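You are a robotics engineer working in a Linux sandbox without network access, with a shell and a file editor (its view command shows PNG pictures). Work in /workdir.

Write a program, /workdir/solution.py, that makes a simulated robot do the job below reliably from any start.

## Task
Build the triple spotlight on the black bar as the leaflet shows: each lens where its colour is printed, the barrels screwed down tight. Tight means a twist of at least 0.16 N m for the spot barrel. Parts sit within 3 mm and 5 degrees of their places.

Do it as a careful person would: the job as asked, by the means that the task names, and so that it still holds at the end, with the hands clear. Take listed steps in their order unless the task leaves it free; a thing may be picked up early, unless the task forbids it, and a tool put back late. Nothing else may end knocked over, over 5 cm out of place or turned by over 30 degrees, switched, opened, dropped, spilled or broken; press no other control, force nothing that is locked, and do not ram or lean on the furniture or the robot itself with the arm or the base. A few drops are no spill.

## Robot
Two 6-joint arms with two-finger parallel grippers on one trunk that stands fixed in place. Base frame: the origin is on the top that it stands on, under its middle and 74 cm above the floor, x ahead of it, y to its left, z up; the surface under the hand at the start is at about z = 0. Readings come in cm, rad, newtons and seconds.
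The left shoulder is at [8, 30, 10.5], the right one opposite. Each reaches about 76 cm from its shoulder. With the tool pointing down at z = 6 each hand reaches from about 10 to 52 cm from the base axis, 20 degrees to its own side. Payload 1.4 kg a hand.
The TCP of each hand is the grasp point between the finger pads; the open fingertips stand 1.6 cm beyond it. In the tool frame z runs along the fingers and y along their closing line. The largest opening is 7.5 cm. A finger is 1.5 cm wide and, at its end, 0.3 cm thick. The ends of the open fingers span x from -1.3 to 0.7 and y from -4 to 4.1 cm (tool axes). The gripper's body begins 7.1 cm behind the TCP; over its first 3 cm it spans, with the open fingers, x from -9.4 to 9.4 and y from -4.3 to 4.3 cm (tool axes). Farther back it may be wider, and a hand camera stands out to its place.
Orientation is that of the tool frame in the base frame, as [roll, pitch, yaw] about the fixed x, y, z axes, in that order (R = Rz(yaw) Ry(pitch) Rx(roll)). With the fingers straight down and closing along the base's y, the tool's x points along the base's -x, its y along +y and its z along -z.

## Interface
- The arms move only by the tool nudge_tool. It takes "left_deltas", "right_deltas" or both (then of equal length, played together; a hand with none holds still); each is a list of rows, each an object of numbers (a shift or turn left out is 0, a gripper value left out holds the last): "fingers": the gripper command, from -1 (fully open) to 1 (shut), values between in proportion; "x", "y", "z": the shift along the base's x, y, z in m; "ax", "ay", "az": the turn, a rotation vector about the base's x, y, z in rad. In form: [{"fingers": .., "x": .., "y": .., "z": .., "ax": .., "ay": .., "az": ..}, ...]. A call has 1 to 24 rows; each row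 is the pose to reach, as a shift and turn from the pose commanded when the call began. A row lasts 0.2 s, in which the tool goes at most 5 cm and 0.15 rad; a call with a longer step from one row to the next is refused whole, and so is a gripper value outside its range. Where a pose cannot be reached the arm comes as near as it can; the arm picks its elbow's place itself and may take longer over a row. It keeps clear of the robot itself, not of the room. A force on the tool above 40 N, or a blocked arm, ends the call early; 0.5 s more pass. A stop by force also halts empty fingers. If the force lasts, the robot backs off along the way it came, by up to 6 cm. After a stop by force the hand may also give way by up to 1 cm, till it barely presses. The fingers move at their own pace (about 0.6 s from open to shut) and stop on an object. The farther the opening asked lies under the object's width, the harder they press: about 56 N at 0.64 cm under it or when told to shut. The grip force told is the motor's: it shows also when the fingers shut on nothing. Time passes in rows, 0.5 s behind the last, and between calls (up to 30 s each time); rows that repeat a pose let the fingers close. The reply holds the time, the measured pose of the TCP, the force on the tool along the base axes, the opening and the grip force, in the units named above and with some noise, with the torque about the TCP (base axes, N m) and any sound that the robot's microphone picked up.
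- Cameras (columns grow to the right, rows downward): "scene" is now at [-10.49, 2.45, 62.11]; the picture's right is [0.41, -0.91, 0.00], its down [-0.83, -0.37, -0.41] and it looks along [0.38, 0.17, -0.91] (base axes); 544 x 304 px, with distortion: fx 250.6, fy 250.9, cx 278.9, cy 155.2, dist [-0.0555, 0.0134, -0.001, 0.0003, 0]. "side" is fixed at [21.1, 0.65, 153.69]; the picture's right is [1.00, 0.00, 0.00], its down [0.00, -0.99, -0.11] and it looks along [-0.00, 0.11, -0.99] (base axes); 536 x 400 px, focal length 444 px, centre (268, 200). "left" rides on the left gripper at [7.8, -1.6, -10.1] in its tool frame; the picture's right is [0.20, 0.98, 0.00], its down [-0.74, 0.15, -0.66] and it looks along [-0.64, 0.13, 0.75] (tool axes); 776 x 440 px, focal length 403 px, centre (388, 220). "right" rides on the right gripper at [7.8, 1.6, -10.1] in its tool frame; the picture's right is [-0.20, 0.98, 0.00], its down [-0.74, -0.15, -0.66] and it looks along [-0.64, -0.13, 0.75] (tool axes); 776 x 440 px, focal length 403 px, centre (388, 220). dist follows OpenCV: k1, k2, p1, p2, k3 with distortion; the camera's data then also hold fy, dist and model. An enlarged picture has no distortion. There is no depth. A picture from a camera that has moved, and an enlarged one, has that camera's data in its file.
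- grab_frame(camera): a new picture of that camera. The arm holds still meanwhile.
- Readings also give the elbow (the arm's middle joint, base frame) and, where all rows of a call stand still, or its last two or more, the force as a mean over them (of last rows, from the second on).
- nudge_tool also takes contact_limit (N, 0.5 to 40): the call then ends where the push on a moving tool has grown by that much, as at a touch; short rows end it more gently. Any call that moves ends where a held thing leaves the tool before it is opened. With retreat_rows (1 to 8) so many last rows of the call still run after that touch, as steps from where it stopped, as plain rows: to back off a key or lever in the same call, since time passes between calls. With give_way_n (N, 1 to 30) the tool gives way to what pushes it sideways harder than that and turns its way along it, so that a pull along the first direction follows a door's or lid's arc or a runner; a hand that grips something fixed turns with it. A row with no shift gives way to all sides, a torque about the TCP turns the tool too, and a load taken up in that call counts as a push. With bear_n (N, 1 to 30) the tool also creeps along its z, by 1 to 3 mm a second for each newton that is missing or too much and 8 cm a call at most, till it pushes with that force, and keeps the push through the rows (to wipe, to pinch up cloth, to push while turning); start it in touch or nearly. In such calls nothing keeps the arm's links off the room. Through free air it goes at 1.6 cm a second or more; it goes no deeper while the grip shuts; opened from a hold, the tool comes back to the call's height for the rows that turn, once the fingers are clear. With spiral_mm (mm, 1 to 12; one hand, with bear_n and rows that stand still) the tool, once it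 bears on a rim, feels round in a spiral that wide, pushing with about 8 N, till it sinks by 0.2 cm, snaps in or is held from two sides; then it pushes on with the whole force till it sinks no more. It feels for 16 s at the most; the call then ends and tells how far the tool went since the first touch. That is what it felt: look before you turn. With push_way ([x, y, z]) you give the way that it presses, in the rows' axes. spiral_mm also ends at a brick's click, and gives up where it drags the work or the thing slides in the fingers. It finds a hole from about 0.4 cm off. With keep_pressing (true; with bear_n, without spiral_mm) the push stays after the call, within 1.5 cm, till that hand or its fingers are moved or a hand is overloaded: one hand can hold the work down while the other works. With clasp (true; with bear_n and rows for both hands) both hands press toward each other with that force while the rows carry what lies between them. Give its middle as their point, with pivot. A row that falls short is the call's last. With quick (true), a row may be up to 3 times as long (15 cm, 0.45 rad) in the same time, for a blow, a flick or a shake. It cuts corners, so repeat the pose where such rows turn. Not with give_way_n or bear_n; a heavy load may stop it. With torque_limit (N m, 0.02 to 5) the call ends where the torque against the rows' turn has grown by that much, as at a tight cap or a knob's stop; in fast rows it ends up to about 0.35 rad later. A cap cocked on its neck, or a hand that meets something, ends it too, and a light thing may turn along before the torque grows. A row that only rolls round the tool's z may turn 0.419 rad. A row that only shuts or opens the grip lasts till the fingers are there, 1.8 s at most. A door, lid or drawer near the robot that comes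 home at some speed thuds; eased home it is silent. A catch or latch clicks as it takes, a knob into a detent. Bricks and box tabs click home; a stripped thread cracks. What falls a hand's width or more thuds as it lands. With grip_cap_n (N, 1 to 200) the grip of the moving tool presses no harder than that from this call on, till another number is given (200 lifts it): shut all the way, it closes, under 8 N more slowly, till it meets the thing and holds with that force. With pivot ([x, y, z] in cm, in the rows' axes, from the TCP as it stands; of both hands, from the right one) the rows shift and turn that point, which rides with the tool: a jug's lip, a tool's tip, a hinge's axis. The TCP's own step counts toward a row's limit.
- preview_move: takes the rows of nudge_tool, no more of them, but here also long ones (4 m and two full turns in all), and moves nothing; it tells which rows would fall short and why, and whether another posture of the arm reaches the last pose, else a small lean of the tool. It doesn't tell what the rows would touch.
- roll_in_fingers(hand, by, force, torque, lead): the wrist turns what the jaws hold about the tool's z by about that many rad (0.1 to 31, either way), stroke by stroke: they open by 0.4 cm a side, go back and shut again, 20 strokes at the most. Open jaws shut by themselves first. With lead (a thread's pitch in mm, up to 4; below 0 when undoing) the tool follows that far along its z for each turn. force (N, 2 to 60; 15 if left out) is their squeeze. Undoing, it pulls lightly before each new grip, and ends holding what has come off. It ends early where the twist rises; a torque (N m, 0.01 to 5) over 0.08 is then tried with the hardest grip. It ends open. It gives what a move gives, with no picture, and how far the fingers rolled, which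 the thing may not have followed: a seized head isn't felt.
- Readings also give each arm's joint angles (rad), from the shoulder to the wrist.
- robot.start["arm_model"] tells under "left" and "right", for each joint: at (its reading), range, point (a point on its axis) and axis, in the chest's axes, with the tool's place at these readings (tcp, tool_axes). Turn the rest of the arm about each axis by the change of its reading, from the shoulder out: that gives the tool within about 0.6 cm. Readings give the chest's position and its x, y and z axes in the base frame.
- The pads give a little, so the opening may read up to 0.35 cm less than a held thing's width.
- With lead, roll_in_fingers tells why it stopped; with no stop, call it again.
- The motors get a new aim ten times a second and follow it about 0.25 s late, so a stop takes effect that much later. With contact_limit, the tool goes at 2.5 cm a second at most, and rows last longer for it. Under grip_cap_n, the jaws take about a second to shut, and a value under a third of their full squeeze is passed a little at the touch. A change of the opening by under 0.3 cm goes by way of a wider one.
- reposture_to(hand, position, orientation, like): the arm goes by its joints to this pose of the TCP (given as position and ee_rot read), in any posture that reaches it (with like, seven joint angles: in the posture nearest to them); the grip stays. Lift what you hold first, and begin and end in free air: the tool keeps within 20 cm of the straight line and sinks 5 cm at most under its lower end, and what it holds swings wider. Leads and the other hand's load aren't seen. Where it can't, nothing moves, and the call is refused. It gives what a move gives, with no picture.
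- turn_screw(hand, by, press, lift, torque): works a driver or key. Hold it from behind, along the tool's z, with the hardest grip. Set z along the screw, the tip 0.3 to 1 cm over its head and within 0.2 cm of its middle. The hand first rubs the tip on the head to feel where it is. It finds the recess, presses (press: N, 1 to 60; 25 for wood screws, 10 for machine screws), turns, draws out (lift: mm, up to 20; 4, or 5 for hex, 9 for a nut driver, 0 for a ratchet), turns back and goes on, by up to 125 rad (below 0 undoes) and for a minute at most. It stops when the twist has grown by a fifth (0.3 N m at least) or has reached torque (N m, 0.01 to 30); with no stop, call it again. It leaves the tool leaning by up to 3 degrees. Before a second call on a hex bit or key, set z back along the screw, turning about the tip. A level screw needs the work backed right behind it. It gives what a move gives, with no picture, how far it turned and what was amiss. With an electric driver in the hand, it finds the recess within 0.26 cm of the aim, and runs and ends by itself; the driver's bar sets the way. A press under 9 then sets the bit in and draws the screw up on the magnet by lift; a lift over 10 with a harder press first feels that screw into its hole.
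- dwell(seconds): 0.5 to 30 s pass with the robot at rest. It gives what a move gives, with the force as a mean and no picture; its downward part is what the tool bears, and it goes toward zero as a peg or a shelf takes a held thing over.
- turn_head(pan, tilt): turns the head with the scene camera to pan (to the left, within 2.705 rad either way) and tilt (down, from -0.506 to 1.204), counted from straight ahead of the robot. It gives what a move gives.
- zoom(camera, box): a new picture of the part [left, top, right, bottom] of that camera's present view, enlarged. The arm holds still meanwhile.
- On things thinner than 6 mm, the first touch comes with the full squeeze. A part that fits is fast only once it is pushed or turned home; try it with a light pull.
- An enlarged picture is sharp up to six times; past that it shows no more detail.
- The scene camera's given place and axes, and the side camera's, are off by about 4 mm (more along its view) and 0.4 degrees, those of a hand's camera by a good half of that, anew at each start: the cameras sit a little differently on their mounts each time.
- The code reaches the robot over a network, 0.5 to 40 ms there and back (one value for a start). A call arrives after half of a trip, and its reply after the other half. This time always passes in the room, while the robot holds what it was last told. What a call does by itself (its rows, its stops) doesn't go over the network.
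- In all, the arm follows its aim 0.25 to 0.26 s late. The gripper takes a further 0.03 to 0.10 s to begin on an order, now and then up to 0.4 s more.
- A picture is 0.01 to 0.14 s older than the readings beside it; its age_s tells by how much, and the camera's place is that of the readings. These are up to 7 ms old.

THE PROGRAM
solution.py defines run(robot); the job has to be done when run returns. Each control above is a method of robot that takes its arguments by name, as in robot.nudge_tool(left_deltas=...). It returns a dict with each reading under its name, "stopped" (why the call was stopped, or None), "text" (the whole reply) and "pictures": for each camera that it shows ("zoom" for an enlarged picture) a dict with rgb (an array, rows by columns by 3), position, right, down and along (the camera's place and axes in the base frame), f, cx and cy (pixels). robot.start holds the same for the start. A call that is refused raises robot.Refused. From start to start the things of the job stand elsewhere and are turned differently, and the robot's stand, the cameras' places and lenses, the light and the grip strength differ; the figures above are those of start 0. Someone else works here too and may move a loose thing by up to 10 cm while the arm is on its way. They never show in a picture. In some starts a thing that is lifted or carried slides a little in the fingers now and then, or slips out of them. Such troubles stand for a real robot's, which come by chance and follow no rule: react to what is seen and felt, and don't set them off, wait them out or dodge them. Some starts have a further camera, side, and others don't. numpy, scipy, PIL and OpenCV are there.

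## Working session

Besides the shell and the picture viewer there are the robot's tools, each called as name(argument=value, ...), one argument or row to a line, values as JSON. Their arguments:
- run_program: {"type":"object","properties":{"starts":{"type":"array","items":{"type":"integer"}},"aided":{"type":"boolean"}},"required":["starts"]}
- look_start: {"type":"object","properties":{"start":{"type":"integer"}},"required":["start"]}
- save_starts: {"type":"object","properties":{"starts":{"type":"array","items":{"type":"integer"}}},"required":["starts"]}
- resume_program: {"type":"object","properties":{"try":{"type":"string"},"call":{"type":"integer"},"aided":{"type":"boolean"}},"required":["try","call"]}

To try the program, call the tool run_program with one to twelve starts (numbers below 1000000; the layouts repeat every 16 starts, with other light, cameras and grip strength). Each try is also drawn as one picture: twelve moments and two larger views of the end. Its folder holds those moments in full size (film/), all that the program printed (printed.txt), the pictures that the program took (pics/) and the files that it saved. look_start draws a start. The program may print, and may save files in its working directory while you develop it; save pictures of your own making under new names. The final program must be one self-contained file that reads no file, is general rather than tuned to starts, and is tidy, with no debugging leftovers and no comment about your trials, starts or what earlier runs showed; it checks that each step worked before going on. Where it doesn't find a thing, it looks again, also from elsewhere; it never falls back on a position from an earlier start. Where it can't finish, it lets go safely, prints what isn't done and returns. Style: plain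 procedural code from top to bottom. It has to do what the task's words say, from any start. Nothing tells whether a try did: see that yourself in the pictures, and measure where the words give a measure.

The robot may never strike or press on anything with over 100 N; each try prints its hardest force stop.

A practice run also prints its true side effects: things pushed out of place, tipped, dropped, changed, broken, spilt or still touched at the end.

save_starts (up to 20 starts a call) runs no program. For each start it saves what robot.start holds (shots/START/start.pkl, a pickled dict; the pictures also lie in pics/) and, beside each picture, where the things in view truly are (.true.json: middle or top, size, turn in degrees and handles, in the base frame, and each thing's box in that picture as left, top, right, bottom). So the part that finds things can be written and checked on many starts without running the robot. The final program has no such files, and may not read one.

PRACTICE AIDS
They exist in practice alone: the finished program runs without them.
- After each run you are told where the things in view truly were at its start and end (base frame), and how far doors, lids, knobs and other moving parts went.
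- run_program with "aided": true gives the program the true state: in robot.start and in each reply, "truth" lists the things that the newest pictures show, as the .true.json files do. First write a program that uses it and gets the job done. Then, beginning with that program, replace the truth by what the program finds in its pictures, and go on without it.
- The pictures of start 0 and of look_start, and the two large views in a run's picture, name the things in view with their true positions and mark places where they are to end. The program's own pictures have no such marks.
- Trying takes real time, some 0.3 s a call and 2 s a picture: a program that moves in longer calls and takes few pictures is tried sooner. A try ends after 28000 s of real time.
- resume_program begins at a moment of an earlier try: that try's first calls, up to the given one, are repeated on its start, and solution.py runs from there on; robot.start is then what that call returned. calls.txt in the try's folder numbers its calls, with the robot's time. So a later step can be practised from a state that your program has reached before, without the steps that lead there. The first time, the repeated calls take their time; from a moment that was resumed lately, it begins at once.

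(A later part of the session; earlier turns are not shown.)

```bash
cd /workdir && ls && ls src dev runs && wc -l src/*.py dev/*.py && cat src/10_head.py src/20_geom.py
```

```text
dev
mont.py
pics
runs
shots
solution.py
src
start0
dev:
a1.py
a2.py
a3.py
a4.py
a5.py
arm.py
base.py
cal1.pkl
devlog.py
dims.py
dims2.py
e1.py
e2.py
e3.py
e4.py
e5.py
fing.py
kin.py
m1.py
trk.py
vis.py
x1.py
x2.py
x3.py

runs:
002_start9
003_start9
004_start9
005_start9
006_start4
006_start9
007_start9
008_start0
008_start25
008_start9
009_start0
009_start9
010_start9
011_start9
012_start9
013_start9
014_start9
015_start9

src:
10_head.py
20_geom.py
30_track.py
40_move.py
50_plan.py
   52 src/10_head.py
  116 src/20_geom.py
  266 src/30_track.py
  181 src/40_move.py
  101 src/50_plan.py
   17 dev/a1.py
   37 dev/a2.py
   32 dev/a3.py
   21 dev/a4.py
   22 dev/a5.py
   28 dev/arm.py
   26 dev/base.py
   20 dev/devlog.py
   88 dev/dims.py
   34 dev/dims2.py
   25 dev/e1.py
   19 dev/e2.py
   18 dev/e3.py
   30 dev/e4.py
   33 dev/e5.py
   43 dev/fing.py
   29 dev/kin.py
   11 dev/m1.py
   41 dev/trk.py
   37 dev/vis.py
  113 dev/x1.py
  135 dev/x2.py
  146 dev/x3.py
 1721 total
"""Builds the triple spotlight: heat sinks, LED modules, reflector cups, lenses, barrels.

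The head camera maps the table. Each grasp and each insertion is then steered by the hand's
camera, which fits edge models of the parts, and is checked by another look afterwards.
Lengths are in cm, angles in rad, poses are 4 x 4 matrices in the base frame.
"""
import itertools

import cv2
import numpy as np
from scipy.spatial.transform import Rotation

HANDS = ("left", "right")
UP = np.array([0.0, 0.0, 1.0])

# The arm: joint ranges, and how far friction keeps each joint behind its command.
LOW = np.array([-2.58, -1.536, 0.035, -1.536, -1.536, -2.06])
HIGH = np.array([2.58, 2.06, 3.054, 1.536, 1.536, 2.06])
LAG_RISING = np.array([0.0087, 0.017, 0.018, 0.024, 0.018, 0.014])
LAG_FALLING = np.array([0.0087, 0.026, 0.018, 0.024, 0.018, 0.014])
READING_SIGNS = {"left": np.array([-1, 1, 1, 1, -1, -1]), "right": np.ones(6)}
WRIST_TO_TCP = np.array([4.4, 0.0, 16.63])

# A finger's outline in the tool frame: x, distance outward from the pad, z.
FINGER_INNER = np.array([[0.6, 0, 1.48], [-0.51, 0, 1.48], [-1.73, 0, 0.13], [-4.99, 0.23, -3.4]])
FINGER_OUTER = np.array([[0.6, 0.26, 1.48], [0.6, 0.75, -1.24], [0.6, 2.15, -4.6]])

# The parts, each in a frame at the middle of its underside.
# solids: cylinders (radius, bottom, top); rings: circular edges (radius, height);
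# tip: height of the fingertips in the grasp; seat: its height when fitted; depth: how far it slides in.
PARTS = {
    "sink": dict(solids=[(2.1, 1.0, 2.8)], rings=[(2.04, 2.8), (2.1, 2.74), (2.1, 2.6), (2.1, 1.0)],
                 tip=1.45, seat=2.4, depth=1.0),
    "led": dict(solids=[(2.0, 0.0, 0.6), (1.35, 0.6, 1.2)],
                rings=[(2.0, 0.6), (2.0, 0.0), (1.35, 0.6), (1.35, 1.2), (1.04, 1.2)],
                tip=0.14, seat=5.2, depth=0.8),
    "cup": dict(solids=[(2.2, 0.5, 2.3)], rings=[(1.96, 2.3), (2.2, 2.3), (2.2, 0.5)],
                tip=1.0, seat=5.9, depth=0.5),
    "lens": dict(solids=[(2.2, 0.4, 1.2)], rings=[(2.12, 1.2), (2.2, 1.115), (2.2, 0.4)],
                 tip=0.56, seat=7.8, depth=0.4),
    "barrel": dict(solids=[(2.8, 0.0, 7.0)], rings=[(1.93, 7.0), (2.78, 7.0), (2.8, 0.0)],
                   tip=4.2, seat=2.4, depth=6.6),
}
SEATS = (-10.0, 0.0, 10.0)
PIN_OFFSET, PIN_RADIUS = 1.7, 0.2
NOTCH_HALF_WIDTH, NOTCH_ROOT = 0.26, 1.45
BAR_HALF_LENGTH, BAR_HALF_WIDTH, BAR_TOP = 15.4, 4.2, 2.4
COLLAR_RADIUS, COLLAR_TOP, POCKET = 2.33, 3.4, (1.54, 1.04)

ARMS = {}


# ---------------------------------------------------------------- geometry

def turn(vector):
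    return cv2.Rodrigues(np.array(vector, float))[0]


def turn_vector(matrix):
    return Rotation.from_matrix(matrix[:3, :3]).as_rotvec()


def pose(position=(0, 0, 0), rotation=np.eye(3)):
    matrix = np.eye(4)
    matrix[:3, :3], matrix[:3, 3] = rotation, position
    return matrix


def upright(position, yaw=0.0):
    return pose(position, turn([0, 0, yaw]))


def inverse(matrix):
    return np.linalg.inv(matrix)


def carry(matrix, points):
    return np.asarray(points, float) @ matrix[:3, :3].T + matrix[:3, 3]


def raised(matrix, height):
    return pose(UP * height) @ matrix


def about(point, rotation):
    return pose(point - rotation @ point, rotation)


def yaw_of(matrix):
    return np.arctan2(matrix[1, 0] - matrix[0, 1], matrix[0, 0] + matrix[1, 1])


def lean_of(matrix):
    return np.arccos(np.clip(matrix[2, 2], -1, 1))


def wrapped(angle, period=2 * np.pi):
    return (angle + period / 2) % period - period / 2


def unit(vectors):
    return vectors / np.maximum(np.linalg.norm(vectors, axis=-1, keepdims=True), 1e-9)


def read_pose(hand, joints):
    """Forward kinematics: the tool's pose as the robot reads it."""
    rotation = turn([0, 0, joints[0]])
    position = ARMS[hand]["shoulder"] + rotation @ [2.0, 0, 0]
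    for angle, link in zip(joints[1:4], ([0, 0, 26.4], [-6.0, 0, 24.5], [0, 0, 7.4])):
        rotation = rotation @ turn([0, angle, 0])
        position = position + rotation @ link
    rotation = rotation @ turn([joints[4], 0, 0]) @ turn([0, 0, joints[5]])
    return pose(position + rotation @ WRIST_TO_TCP, rotation)


def read_joints(hand, tool):
    """Inverse kinematics of a pose as read, elbow up; None where the arm is too short."""
    wrist = carry(tool, -WRIST_TO_TCP) - ARMS[hand]["shoulder"]
    swing = np.arctan2(wrist[1], wrist[0])
    local = turn([0, 0, -swing]) @ tool[:3, :3]
    pitch = np.arctan2(local[0, 2], local[2, 2]) % (2 * np.pi)
    out = np.hypot(wrist[0], wrist[1]) - 2.0 - 7.4 * np.sin(pitch)
    high = wrist[2] - 7.4 * np.cos(pitch)
    upper, fore = 26.4, np.hypot(6.0, 24.5)
    cosine = (out ** 2 + high ** 2 - upper ** 2 - fore ** 2) / (2 * upper * fore)
    if abs(cosine) > 0.99:
        return None
    bend = np.arccos(cosine)
    shoulder = np.arctan2(out, high) - np.arctan2(fore * np.sin(bend), upper + fore * cosine)
    elbow = bend + np.arctan2(6.0, 24.5)
    return np.array([swing, shoulder, elbow, pitch - shoulder - elbow,
                     -np.arcsin(np.clip(local[1, 2], -1, 1)), np.arctan2(local[1, 0], local[1, 1])])


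def slant_at(hand, position):
    """The turn from the tool as read to the true tool; it swings round with the arm."""
    return turn(turn([0, 0, bearing(hand, position)]) @ ARMS[hand]["slant"])


def tool_pose(hand, joints):
    """The tool's true pose, as far as the camera has shown it."""
    tool = read_pose(hand, joints)
    return pose(tool[:3, 3] + UP * ARMS[hand]["rise"], slant_at(hand, tool[:3, 3]) @ tool[:3, :3])


def joints_for(hand, tool):
    return read_joints(hand, pose(tool[:3, 3] - UP * ARMS[hand]["rise"], slant_at(hand, tool[:3, 3]).T @ tool[:3, :3]))


def joint_room(joints):
    """How far the joints are from the nearest end of their ranges."""
    return -1.0 if joints is None else min((joints - LOW).min(), (HIGH - joints).min())


def tool_now(hand):
    return tool_pose(hand, ARMS[hand]["read"])


def pointing(heading, tilt=0.0):
    """Fingers down, their camera looking toward the heading, and leaning that way by the tilt."""
    return turn([0, 0, heading]) @ turn([0, -tilt, 0]) @ np.diag([-1.0, 1.0, -1.0])


def bearing(hand, point):
    offset = point[:2] - ARMS[hand]["shoulder"][:2]
    return np.arctan2(offset[1], offset[0])
```

```bash
cd /workdir && cat src/30_track.py
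```

```text
# ---------------------------------------------------------------- edge models and their fit to a picture

def circle(radius, height, centre=0.0, count=56):
    """An edge is an array of rows: a point and the direction of the edge there."""
    angle = (np.arange(count) + 0.5) * 2 * np.pi / count
    cos, sin = np.cos(angle), np.sin(angle)
    return np.c_[centre + radius * cos, radius * sin, np.full(count, height), -sin, cos, 0 * cos]


def segment(start, end, count):
    start, end = np.array(start, float), np.array(end, float)
    share = np.linspace(0.1, 0.9, count)[:, None]
    return np.c_[start + share * (end - start), np.tile(unit(end - start), (count, 1))]


def flanks(radius, bottom, top, eye, centre=0.0, count=5):
    """The two straight outlines of a standing cylinder."""
    toward = np.arctan2(eye[1], eye[0] - centre)
    spread = np.arccos(min(1.0, radius / np.hypot(eye[1], eye[0] - centre)))
    feet = [(centre + radius * np.cos(a), radius * np.sin(a)) for a in (toward - spread, toward + spread)]
    return np.vstack([segment((x, y, bottom), (x, y, top), count) for x, y in feet])


def keyed_edges(kind, eye):
    """The edges that show how a part is turned: a sink's pins, an LED's notches."""
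    edges = []
    for side in (-1, 1):
        if kind == "sink":
            edges.append(flanks(PIN_RADIUS, 2.8, 3.35, eye, side * PIN_OFFSET, 6))
        if kind == "led":
            root, rim = side * NOTCH_ROOT, side * 1.98
            edges.append(segment((root, -NOTCH_HALF_WIDTH, 0.6), (root, NOTCH_HALF_WIDTH, 0.6), 4))
            for y in (-NOTCH_HALF_WIDTH, NOTCH_HALF_WIDTH):
                edges += [segment((root, y, 0.6), (rim, y, 0.6), 6), segment((rim, y, 0), (rim, y, 0.6), 4)]
    return edges


def bar_edges(eye):
    edges = []
    for x in SEATS:
        edges += [circle(COLLAR_RADIUS, COLLAR_TOP, x, 40), circle(2.42, BAR_TOP, x, 40)]
        corners = [(x + i * POCKET[0], j * POCKET[1], COLLAR_TOP) for i, j in ((1, 1), (-1, 1), (-1, -1), (1, -1))]
        edges += [segment(a, b, 7) for a, b in zip(corners, corners[1:] + corners[:1])]
    for side in (-1, 1):
        y, x = side * BAR_HALF_WIDTH, side * BAR_HALF_LENGTH
        height = 0.0 if side * eye[1] > 6 else BAR_TOP - 0.1
        edges.append(segment((-17, y, height), (17, y, height), 50))
        height = 0.0 if side * eye[0] > 17 else BAR_TOP - 0.1
        edges.append(segment((x, -4, height), (x, 4, height), 12))
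    return edges


def edges_of(kind, eye):
    if kind == "bar":
        return np.vstack(bar_edges(eye))
    rings = np.vstack([circle(radius, height) for radius, height in PARTS[kind]["rings"]])
    if kind == "led":
        rings = rings[(np.abs(rings[:, 1]) > NOTCH_HALF_WIDTH + 0.05) | (np.abs(rings[:, 0]) < 1.5)]
    return np.vstack([rings] + [flanks(*solid, eye) for solid in PARTS[kind]["solids"]] + keyed_edges(kind, eye))


def solids_of(kind, placed):
    if kind == "bar":
        return [(placed @ pose((x, 0, 0)), COLLAR_RADIUS, BAR_TOP, COLLAR_TOP) for x in SEATS]
    return [(placed, *solid) for solid in PARTS[kind]["solids"]]


def hidden(points, eye, solids, margin):
    """Which points lie behind one of the cylinders, these being grown by the margin."""
    result = np.zeros(len(points), bool)
    for placed, radius, bottom, top in solids:
        start = carry(inverse(placed), points)
        ray = carry(inverse(placed), eye) - start
        ends = (np.array([[bottom - margin], [top + margin]]) - start[:, 2]) / ray[:, 2]
        first, last = np.maximum(ends.min(0), 0), np.minimum(ends.max(0), 1)
        nearest = -(start[:, :2] * ray[:, :2]).sum(1) / np.maximum((ray[:, :2] ** 2).sum(1), 1e-9)
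        closest = start[:, :2] + np.clip(nearest, first, np.maximum(first, last))[:, None] * ray[:, :2]
        result |= (first < last) & (np.linalg.norm(closest, axis=1) < radius + margin)
    return result


def project(view, points):
    local = carry(inverse(view["pose"]), points)
    return local[..., :2] / np.maximum(local[..., 2:], 0.5) * view["f"] + view["centre"]


def sample(image, pixels):
    pixels = np.clip(pixels - 0.5, -1e4, 1e4).astype(np.float32)
    return cv2.remap(image, pixels[..., 0], pixels[..., 1], cv2.INTER_LINEAR, borderMode=cv2.BORDER_REPLICATE)


def in_frame(view, pixels, border=3):
    return ((pixels > border) & (pixels < np.array(view["rgb"].shape[1::-1]) - border)).all(-1)


def finger_points(width, side):
    outline = np.vstack([FINGER_INNER, [[-8.5, 0.3, -6.5], [-8.5, 3.0, -6.5]], FINGER_OUTER, [[0.6, 0, -6.5]]])
    return (outline + [0, width / 2, 0]) * [1, side, 1]


def behind_fingers(view, points):
    result = np.zeros(len(points), bool)
    if "tool" not in view:
        return result
    pixels = project(view, points)
    across = carry(inverse(view["tool"]), points)[:, 1]
    for side in (-1, 1):
        hull = cv2.convexHull(project(view, carry(view["tool"], finger_points(view["width"], side))).astype(np.float32))
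        for index in np.flatnonzero(side * across > view["width"] / 2 + 0.15):
            result[index] |= cv2.pointPolygonTest(hull, tuple(pixels[index].tolist()), True) > -view["f"] * 0.01
    return result


def visible_edges(view, group, placed, blockers=()):
    """The edges in view, in the base frame, of a rigid group of (kind, pose within the group)."""
    eye = view["pose"][:3, 3]
    edges, own = [], []
    for kind, local in group:
        member = placed @ local
        rows = finger_edges(view["width"]) if kind == "fingers" else edges_of(kind, carry(inverse(member), eye))
        edges.append(np.c_[carry(member, rows[:, :3]), rows[:, 3:] @ member[:3, :3].T])
        own += [] if kind == "fingers" else solids_of(kind, member)
    edges = np.vstack(edges)
    others = [solid for kind, member in blockers for solid in solids_of(kind, member)]
    points = edges[:, :3]
    unseen = hidden(points, eye, own, -0.04) | hidden(points, eye, others, 0.12) | behind_fingers(view, points)
    return edges[~unseen & in_frame(view, project(view, points))]


def finger_edges(width):
    edges = []
    for side, outline in itertools.product((-1, 1), (FINGER_INNER, FINGER_OUTER)):
        corners = (outline + [0, width / 2, 0]) * [1, side, 1]
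        edges += [segment(a, b, 14) for a, b in zip(corners, corners[1:])]
    return np.vstack(edges)


def edge_pixels(view, edges):
    """Where the edges lie in the picture, and their unit normals there."""
    pixels = project(view, edges[:, :3])
    along = unit(project(view, edges[:, :3] + 0.01 * edges[:, 3:]) - pixels)
    return pixels, np.c_[along[:, 1], -along[:, 0]]


def direction_field(rgb, blur):
    """Per pixel, the direction of the edge as a doubled angle, its length near 1 on a clear edge."""
    image = cv2.GaussianBlur(np.sqrt(rgb.astype(np.float32)), (0, 0), blur)
    dx, dy = cv2.Sobel(image, -1, 1, 0) * blur / 8, cv2.Sobel(image, -1, 0, 1) * blur / 8
    strength = np.sqrt((dx * dx + dy * dy).sum(2))
    field = np.dstack([(dx * dx - dy * dy).sum(2), 2 * (dx * dy).sum(2)])
    return field / ((strength + 1e-6) * (strength + 0.35))[..., None]


def agreement(field, pixels, normals):
    values = sample(field, pixels)
    return (values[..., 0] * (normals[:, 0] ** 2 - normals[:, 1] ** 2)
            + values[..., 1] * 2 * normals[:, 0] * normals[:, 1]).mean(-1)


def pixels_per_cm(view, point):
    return view["f"] / max(carry(inverse(view["pose"]), point)[2], 1.0)


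def best_move(view, edges, moves, step):
    """Of many small rigid moves, the one after which the edges agree best with the picture."""
    edges = edges[::len(edges) // 160 + 1]
    field = direction_field(view["rgb"], max(1.0, 0.7 * step * pixels_per_cm(view, edges[:, :3].mean(0))))
    normals = edge_pixels(view, edges)[1]
    scores = []
    for some in np.array_split(moves, len(moves) // 2000 + 1):
        points = edges[:, :3] @ some[:, :3, :3].transpose(0, 2, 1) + some[:, None, :3, 3]
        scores.append(agreement(field, project(view, points), normals))
    return moves[np.concatenate(scores).argmax()]


def search_shift(view, edges, reach, depth_reach):
    """The best shift across and along the line of sight."""
    if len(edges) < 20:
        return np.eye(4)
    sight = unit(edges[:, :3].mean(0) - view["pose"][:3, 3])
    across = unit(np.cross(sight, view["pose"][:3, 1]))
    step = max(reach / 20, 0.05)
    grid = np.arange(-reach, reach + 1e-6, step)
    depths = np.linspace(-depth_reach, depth_reach, 2 * int(depth_reach / 0.45) + 3)
    shifts = np.stack(np.meshgrid(grid, grid, depths), -1).reshape(-1, 3)
    moves = np.tile(np.eye(4), (len(shifts), 1, 1))
    moves[:, :3, 3] = shifts @ np.array([across, np.cross(sight, across), sight])
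    return best_move(view, edges, moves, step)


def search_turn(view, edges, centre, reach):
    """The best turn about a point."""
    if len(edges) < 20:
        return np.eye(4)
    grid = np.linspace(-reach, reach, 15)
    moves = np.tile(np.eye(4), (len(grid) ** 3, 1, 1))
    moves[:, :3, :3] = Rotation.from_rotvec(np.stack(np.meshgrid(grid, grid, grid), -1).reshape(-1, 3)).as_matrix()
    moves[:, :3, 3] = centre - moves[:, :3, :3] @ centre
    return best_move(view, edges, moves, 1.5 * reach)


def search_yaw(view, kind, placed, reach=np.pi / 2):
    """Turns a sink or an LED to where its pins or notches agree best with the picture."""
    if kind not in ("sink", "led"):
        return placed
    eye = view["pose"][:3, 3]
    field = direction_field(view["rgb"], max(1.0, 0.04 * pixels_per_cm(view, placed[:3, 3])))
    options, scores = [placed @ upright((0, 0, 0), yaw) for yaw in np.arange(-reach, reach, 0.025)], []
    for option in options:
        rows = np.vstack(keyed_edges(kind, carry(inverse(option), eye)))
        edges = np.c_[carry(option, rows[:, :3]), rows[:, 3:] @ option[:3, :3].T]
        edges = edges[~hidden(edges[:, :3], eye, solids_of(kind, option), -0.04)]
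        pixels, normals = edge_pixels(view, edges)
        scores.append(agreement(field, pixels[None], normals)[0] * len(edges))
    return options[int(np.argmax(scores))]


def edge_offsets(image, pixels, normals, reach):
    """Along each normal, how far off the likeliest edge lies, and how clear it is."""
    steps = np.arange(-reach - 1, reach + 1.01, 0.5)
    line = pixels[:, None] + steps[None, :, None] * normals[:, None]
    along = np.c_[-normals[:, 1], normals[:, 0]][:, None]
    profile = sum(sample(image, line + k * along) for k in (-1.5, 0, 1.5)) / 3
    slope = np.linalg.norm(profile[:, 2:] - profile[:, :-2], axis=2)
    before, here, after = slope[:, :-2], slope[:, 1:-1], slope[:, 2:]
    score = np.where((here >= after) & (here > before), np.sqrt(here) * np.exp(-(steps[2:-2] / reach) ** 2), 0)
    pick = np.arange(len(pixels)), score.argmax(1)
    curve = np.minimum(before[pick] - 2 * here[pick] + after[pick], -1e-9)
    offsets = steps[2:-2][pick[1]] + np.clip(0.25 * (before[pick] - after[pick]) / curve, -0.5, 0.5)
    return offsets, np.clip(here[pick] / 0.35, 0, 1) ** 2 * (score.max(1) > 0)


def fit_edges(view, group, placed, spread, blockers=(), reach=0.25):
    """Refines the pose of a group. The spread tells how far its place, lean and yaw may be off.

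    Returns the pose and the share of the edges in view that the picture confirms.
    """
    image = cv2.GaussianBlur(np.sqrt(view["rgb"].astype(np.float32)), (0, 0), 1.0)
    edges = visible_edges(view, group, placed, blockers)
    if len(edges) < 20:
        return placed, 0.0
    anchor = carry(inverse(placed), edges[:, :3].mean(0))
    scale = pixels_per_cm(view, carry(placed, anchor))
    stiffness = np.diag(1 / np.array(spread)[[0, 0, 0, 1, 1, 2]] ** 2)
    moved, confirmed = np.zeros(6), 0.0
    for window in np.maximum(np.r_[reach, reach, np.geomspace(reach, 0.04, 8)] * scale, 2.0):
        edges = visible_edges(view, group, placed, blockers)
        if len(edges) < 20:
            return placed, 0.0
        pixels, normals = edge_pixels(view, edges)
        offsets, clarity = edge_offsets(image, pixels, normals, window)
        local = carry(inverse(view["pose"]), edges[:, :3])
        pull = np.c_[normals, -(normals * local[:, :2]).sum(1) / local[:, 2]] * view["f"] / local[:, 2:]
        pull = pull @ view["pose"][:3, :3].T @ placed[:3, :3]
        jacobian = np.c_[pull, np.cross(carry(inverse(placed), edges[:, :3]) - anchor, pull)]
        step, noise = np.zeros(6), max(1.0, 0.025 * scale)
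        for softness in (0.8, 0.5, 0.35, 0.3, 0.3):
            weights = clarity / (1 + ((offsets - jacobian @ step) / (softness * window)) ** 2) ** 2 / noise ** 2
            step = np.linalg.solve(jacobian.T @ (jacobian * weights[:, None]) + stiffness,
                                   jacobian.T @ (weights * offsets) - stiffness @ moved)
        moved += step
        placed = placed @ pose(step[:3]) @ about(anchor, turn(step[3:]))
        confirmed = np.mean((clarity > 0.25) & (np.abs(offsets - jacobian @ step) < 0.6 * window))
    return placed, confirmed
```

```bash
cd /workdir && cat src/40_move.py src/50_plan.py
```

```text
# ---------------------------------------------------------------- moving

def take_readings(reply):
    for hand in HANDS:
        angles = np.array(reply[hand + "_joint angles"])[[0, 1, 3, 4, 5, 6]] - [0, 0, 0, 0, np.pi / 2, 0]
        ARMS[hand].update(read=angles * READING_SIGNS[hand], width=reply[hand + "_grip_width"],
                          force=np.array(reply[hand + "_force"]))
    return reply


def camera_pose(picture):
    left, _, right = np.linalg.svd(np.array([picture["right"], picture["down"], picture["along"]]).T)
    return pose(picture["position"], left @ right)


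def set_up_arms(robot):
    """read: the joints' readings; command: what they were last told; slant and rise: the readings' error."""
    for hand in HANDS:
        points = np.array(robot.start["arm_model"][hand]["point"]) + robot.start["chest position"]
        ARMS[hand] = dict(shoulder=np.array([points[0, 0], points[0, 1], points[1, 2]]), slant=np.zeros(3),
                          rise=0.0, way=np.ones(6), fingers=-1.0, held=None)
    take_readings(robot.start)
    for hand in HANDS:
        arm, picture = ARMS[hand], robot.start["pictures"][hand]
        arm["command"] = arm["read"].copy()
        arm["drawn mount"] = inverse(tool_now(hand)) @ camera_pose(picture)
        arm["mount"] = arm["drawn mount"].copy()


def lag(way):
    return np.where(way > 0, LAG_RISING, -LAG_FALLING)


def send(robot, hand, commands, **options):
    """Plays joint commands as rows of the tool's pose, splitting those that are too long."""
    arm = ARMS[hand]
    steps, last = [], arm["command"]
    for command in commands:
        change = inverse(read_pose(hand, last)) @ read_pose(hand, command)
        count = int(max(np.linalg.norm(change[:3, 3]) / 4.5, np.linalg.norm(turn_vector(change)) / 0.135)) + 1
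        steps += list(np.linspace(last, command, count + 1)[1:])
        last = command
    for first in range(0, len(steps), 24):
        origin, rows = read_pose(hand, arm["command"]), []
        for command in steps[first:first + 24]:
            tool = read_pose(hand, command)
            values = np.r_[(tool - origin)[:3, 3] / 100, turn_vector(tool @ inverse(origin)), arm["fingers"]]
            rows.append(dict(zip(("x", "y", "z", "ax", "ay", "az", "fingers"), values.tolist())))
        reply = take_readings(robot.nudge_tool(**{hand + "_deltas": rows}, **options))
        arm["command"] = arm["read"].copy() if reply["stopped"] else command
        if reply["stopped"]:
            break
    return reply


def follow(robot, hand, path, free=True, **options):
    """Leads the joints along a path, each command running ahead by the joint's friction.

    In free air, whatever a joint misses at the end corrects the record of its command.
    """
    arm = ARMS[hand]
    commands, last, run_up = [], arm["read"], np.zeros(6)
    for joints in list(path) + [path[-1]] * 2:
        aim = np.clip(joints, LOW + 0.03, HIGH - 0.03)
        way = np.where(np.abs(aim - last) > 1e-5, np.sign(aim - last), arm["way"])
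        run_up = np.where(way == arm["way"], run_up, 0) + np.abs(aim - last)
        commands.append(aim + lag(way))
        arm["way"], last = way, aim
    reply = send(robot, hand, commands, **options)
    if free and not reply["stopped"]:
        miss = arm["read"] - last
        small = np.clip(miss, -0.006, 0.006)
        arm["command"] = arm["command"] + miss - small * np.where(run_up > 0.012, 0.4, 1.0)
    return reply


def nearest_joints(hand, tool):
    """Joints for the pose, leaning the tool outward as little as the arm's reach demands."""
    side = turn([0, 0, bearing(hand, tool[:3, 3])]) @ [0, -1.0, 0]
    for tilt in np.arange(0, 1.0, 0.01):
        joints = joints_for(hand, about(tool[:3, 3], turn(side * tilt)) @ tool)
        if joints is not None and joints[3] < HIGH[3] - 0.035:
            return joints
    raise Setback("a place is out of the %s arm's reach" % hand)


def straight(hand, start, end, step=2.0):
    twist = turn_vector(end @ inverse(start))
    shift = (end - start)[:3, 3]
    count = int(max(np.linalg.norm(shift) / step, np.linalg.norm(twist) / (0.05 * step))) + 1
    return [nearest_joints(hand, pose(start[:3, 3] + share * shift, turn(share * twist) @ start[:3, :3]))
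            for share in np.linspace(0, 1, count + 1)[1:]]


def glide(robot, hand, tool, step=2.0, **options):
    return follow(robot, hand, straight(hand, tool_now(hand), tool, step), **options)


def run_in(hand, tool, height):
    """A path that ends by coming straight down, with every joint last moving the same way each time."""
    top = raised(tool, height)
    above, final = nearest_joints(hand, top), nearest_joints(hand, tool)
    back = above - np.where(final - above < -1e-4, -1, 1) * [0.012, 0.016, 0.016, 0.02, 0.02, 0.02]
    path = straight(hand, tool_now(hand), tool_pose(hand, back))
    return path + list(np.linspace(back, above, 4)) + straight(hand, top, tool, 0.25)


def settle(robot, hand, tool, height=0.8):
    return follow(robot, hand, run_in(hand, tool, height))


def set_opening(robot, hand, width, **options):
    ARMS[hand]["fingers"] = float(np.clip(1 - width / 3.75, -1, 1))
    return send(robot, hand, [ARMS[hand]["command"]] * 6, **options)


class Setback(Exception):
    """A step did not work; it may be tried again from a fresh look."""


# ---------------------------------------------------------------- looking with a hand's camera

def enlarged(robot, camera, middle, half_height):
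    """A picture of part of the camera's view, which has no distortion."""
    size = np.array(robot.start["pictures"][camera]["rgb"].shape[1::-1], float)
    half = size / size[1] * np.clip(half_height, size[1] / 12, size[1] / 2)
    middle = np.clip(middle, half, size - half)
    box = np.round(np.r_[middle - half, middle + half]).astype(int).tolist()
    picture = robot.zoom(camera=camera, box=box)["pictures"]["zoom"]
    return dict(rgb=picture["rgb"], pose=camera_pose(picture), f=picture["f"],
                centre=np.array([picture["cx"], picture["cy"]]))


def hand_view(robot, hand, point=None, radius=100.0):
    """A picture from the hand that shows so many cm around the point."""
    arm, lens = ARMS[hand], robot.start["pictures"][hand]
    whole = dict(pose=tool_now(hand) @ arm["mount"], f=lens["f"], centre=np.array([lens["cx"], lens["cy"]]))
    point = whole["pose"][:3, 3] + 15 * whole["pose"][:3, 2] if point is None else point
    view = enlarged(robot, hand, project(whole, point), radius * pixels_per_cm(whole, point))
    joints = read_joints(hand, view["pose"] @ inverse(arm["drawn mount"]))
    if joints is not None and np.abs(joints - arm["read"]).max() < 0.05:
        arm["read"] = joints
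    return aim_view(view, hand)


def aim_view(view, hand):
    tool = tool_now(hand)
    view.update(pose=tool @ ARMS[hand]["mount"], tool=tool, width=ARMS[hand]["width"])
    return view


def level(hand, view, placed, yaw=None):
    """Corrects the arm's readings so that a thing seen stands upright on the table; gives its pose then."""
    arm, point = ARMS[hand], tool_now(hand)[:3, 3]
    rotation = turn(unit(np.cross(placed[:3, 2], UP)) * lean_of(placed))
    if yaw is not None:
        rotation = turn([0, 0, wrapped(yaw - yaw_of(rotation @ placed[:3, :3]))]) @ rotation
    placed = about(point, rotation) @ placed
    slant = turn([0, 0, -bearing(hand, point)]) @ turn_vector(rotation @ slant_at(hand, point))
    rise = arm["rise"] - placed[2, 3]
    if np.linalg.norm(slant) > 0.22 or abs(rise) > 2.5:
        raise Setback("a sighting does not fit the %s arm's readings" % hand)
    arm.update(slant=slant, rise=rise)
    aim_view(view, hand)
    return raised(placed, -placed[2, 3])


def calibrate_mount(robot, hand):
    """Finds how the camera really sits on the hand from the outline of the open fingers."""
    arm = ARMS[hand]
    tool = tool_now(hand)
    view = hand_view(robot, hand, carry(tool, (0, 0, -1)), 5.0)
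    del view["tool"]
    group = [("fingers", np.eye(4))]
    seen = search_shift(view, visible_edges(view, group, tool), 0.8, 0.9) @ tool
    seen, confirmed = fit_edges(view, group, seen, (0.3, 0.006, 0.006))
    if confirmed > 0.6:
        arm["mount"] = inverse(seen) @ view["pose"]
    return confirmed > 0.6


# ---------------------------------------------------------------- choosing grasps that are clear of other things

def hand_points(width):
    """Points on the fingers, the gripper's body and the camera, in the tool frame."""
    points = [np.array(list(itertools.product((6.2, 7.8, 9.4), (-3.2, -1.6, 0, 1.6, 3.2), (-8.2, -11.5))))]
    points.append(np.array(list(itertools.product(np.linspace(-9.4, 1.5, 6), np.linspace(-4.3, 4.3, 5), (-7.1, -14)))))
    for side in (-1, 1):
        corners = finger_points(width, side)
        for a, b in ((0, 1), (1, 2), (2, 3), (3, 4), (2, 5), (4, 5), (5, 8), (6, 7), (7, 8)):
            points.append(np.linspace(corners[a], corners[b], 5))
    return np.vstack(points)


def robot_columns():
    """Standing cylinders (x, y, radius, top) for the arms' bases and the head's leaning mast."""
    columns = [(*ARMS[hand]["shoulder"][:2], 6.0, 16.0) for hand in HANDS]
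    columns += [(2.0, 0.0, 5.5, 1.5)] + [(1.5 - 0.25 * z, 0.0, 3.2, z + 4.0) for z in range(0, 40, 4)]
    return columns


def columns_of(world, without=None):
    """The same for all that stands on the table."""
    columns = robot_columns() + world["backdrop"]
    for thing in world["loose"]:
        if thing is not without:
            columns.append((*thing["pose"][:2, 3], *extent(thing["kind"])))
    if world["bar"] is not None:
        for x in np.linspace(-13, 13, 9):
            columns.append((*carry(world["bar"], (x, 0, 0))[:2], 4.6, BAR_TOP))
        for x, stack in zip(SEATS, world["stacks"]):
            top = PARTS[stack[-1]]["seat"] + extent(stack[-1])[1] if stack else COLLAR_TOP
            if stack is not without:
                columns.append((*carry(world["bar"], (x, 0, 0))[:2], 2.8 if "barrel" in stack else 2.4, top))
    return np.array(columns)


def extent(kind):
    """A part's radius and height."""
    solids = PARTS[kind]["solids"]
    return solids[0][0], 3.6 if kind == "sink" else solids[-1][2]


def clearance(points, columns):
    sideways = np.linalg.norm(points[:, None, :2] - columns[:, :2], axis=2) - columns[:, 2]
    return np.maximum(sideways, points[:, None, 2] - columns[:, 3]).min()


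def strain(hand, tool, points, columns, rise):
    """What speaks against working at this pose: little room for the joints or around the hand."""
    room = min(joint_room(joints_for(hand, raised(tool, height))) for height in (0, rise))
    if room < 0.04:
        return np.inf
    gap = clearance(carry(tool, points), columns)
    if gap < 0.2:
        return np.inf
    return 12 * max(0.0, 0.16 - room) + 1.5 * max(0.0, 1.6 - gap) ** 2


def grasp_pose(kind, position, heading, tilt):
    """The tool's pose with the pads' ends on the part's axis and their lowest corner at the part's grip height."""
    rotation = pointing(heading, tilt)
    across = min(0.05 + 0.6 * tilt, 0.3)
    point = position + UP * (PARTS[kind]["tip"] + (0.6 - across) * np.sin(tilt))
    return pose(point - rotation @ [across, 0, 1.48], rotation)


def open_width(kind):
    return min(7.5, 2 * extent(kind)[0] + 2.2)


def cruising_height(hand):
    """The TCP's height at which the hand and its load pass over everything."""
    held = ARMS[hand]["held"]
    return 14.5 + (PARTS[held["kind"]]["tip"] if held else 0)


def travel(robot, hand, tool, height=None):
    """Rises, swings over at a safe height and stops above the pose, or comes down to the height over it."""
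    now = tool_now(hand)
    cruise = cruising_height(hand)
    path = straight(hand, now, raised(now, max(0.0, cruise - now[2, 3])), 3.0)
    over = raised(tool, max(0.0, cruise - tool[2, 3]))
    start, end = path[-1], nearest_joints(hand, over)
    change = inverse(tool_pose(hand, start)) @ tool_pose(hand, end)
    count = int(max(np.linalg.norm(change[:3, 3]) / 3.5, np.abs(end - start).max() / 0.11)) + 2
    for joints in np.linspace(start, end, count + 1)[1:]:
        midway = tool_pose(hand, joints)
        path.append(nearest_joints(hand, raised(midway, max(0.0, cruise - midway[2, 3]))))
    if height is not None:
        path += straight(hand, over, raised(tool, height))
    if follow(robot, hand, path)["stopped"]:
        raise Setback("the %s arm was stopped on its way" % hand)


def park(robot, hand, swing=1.15):
    side = np.sign(ARMS[hand]["shoulder"][1])
    position = ARMS[hand]["shoulder"] * [1, 1, 0] + turn([0, 0, side * swing]) @ [24.0, 0, 0] + UP * 18
    if np.linalg.norm(tool_now(hand)[:3, 3] - position) > 3:
        travel(robot, hand, pose(position, pointing(side * swing)))
```

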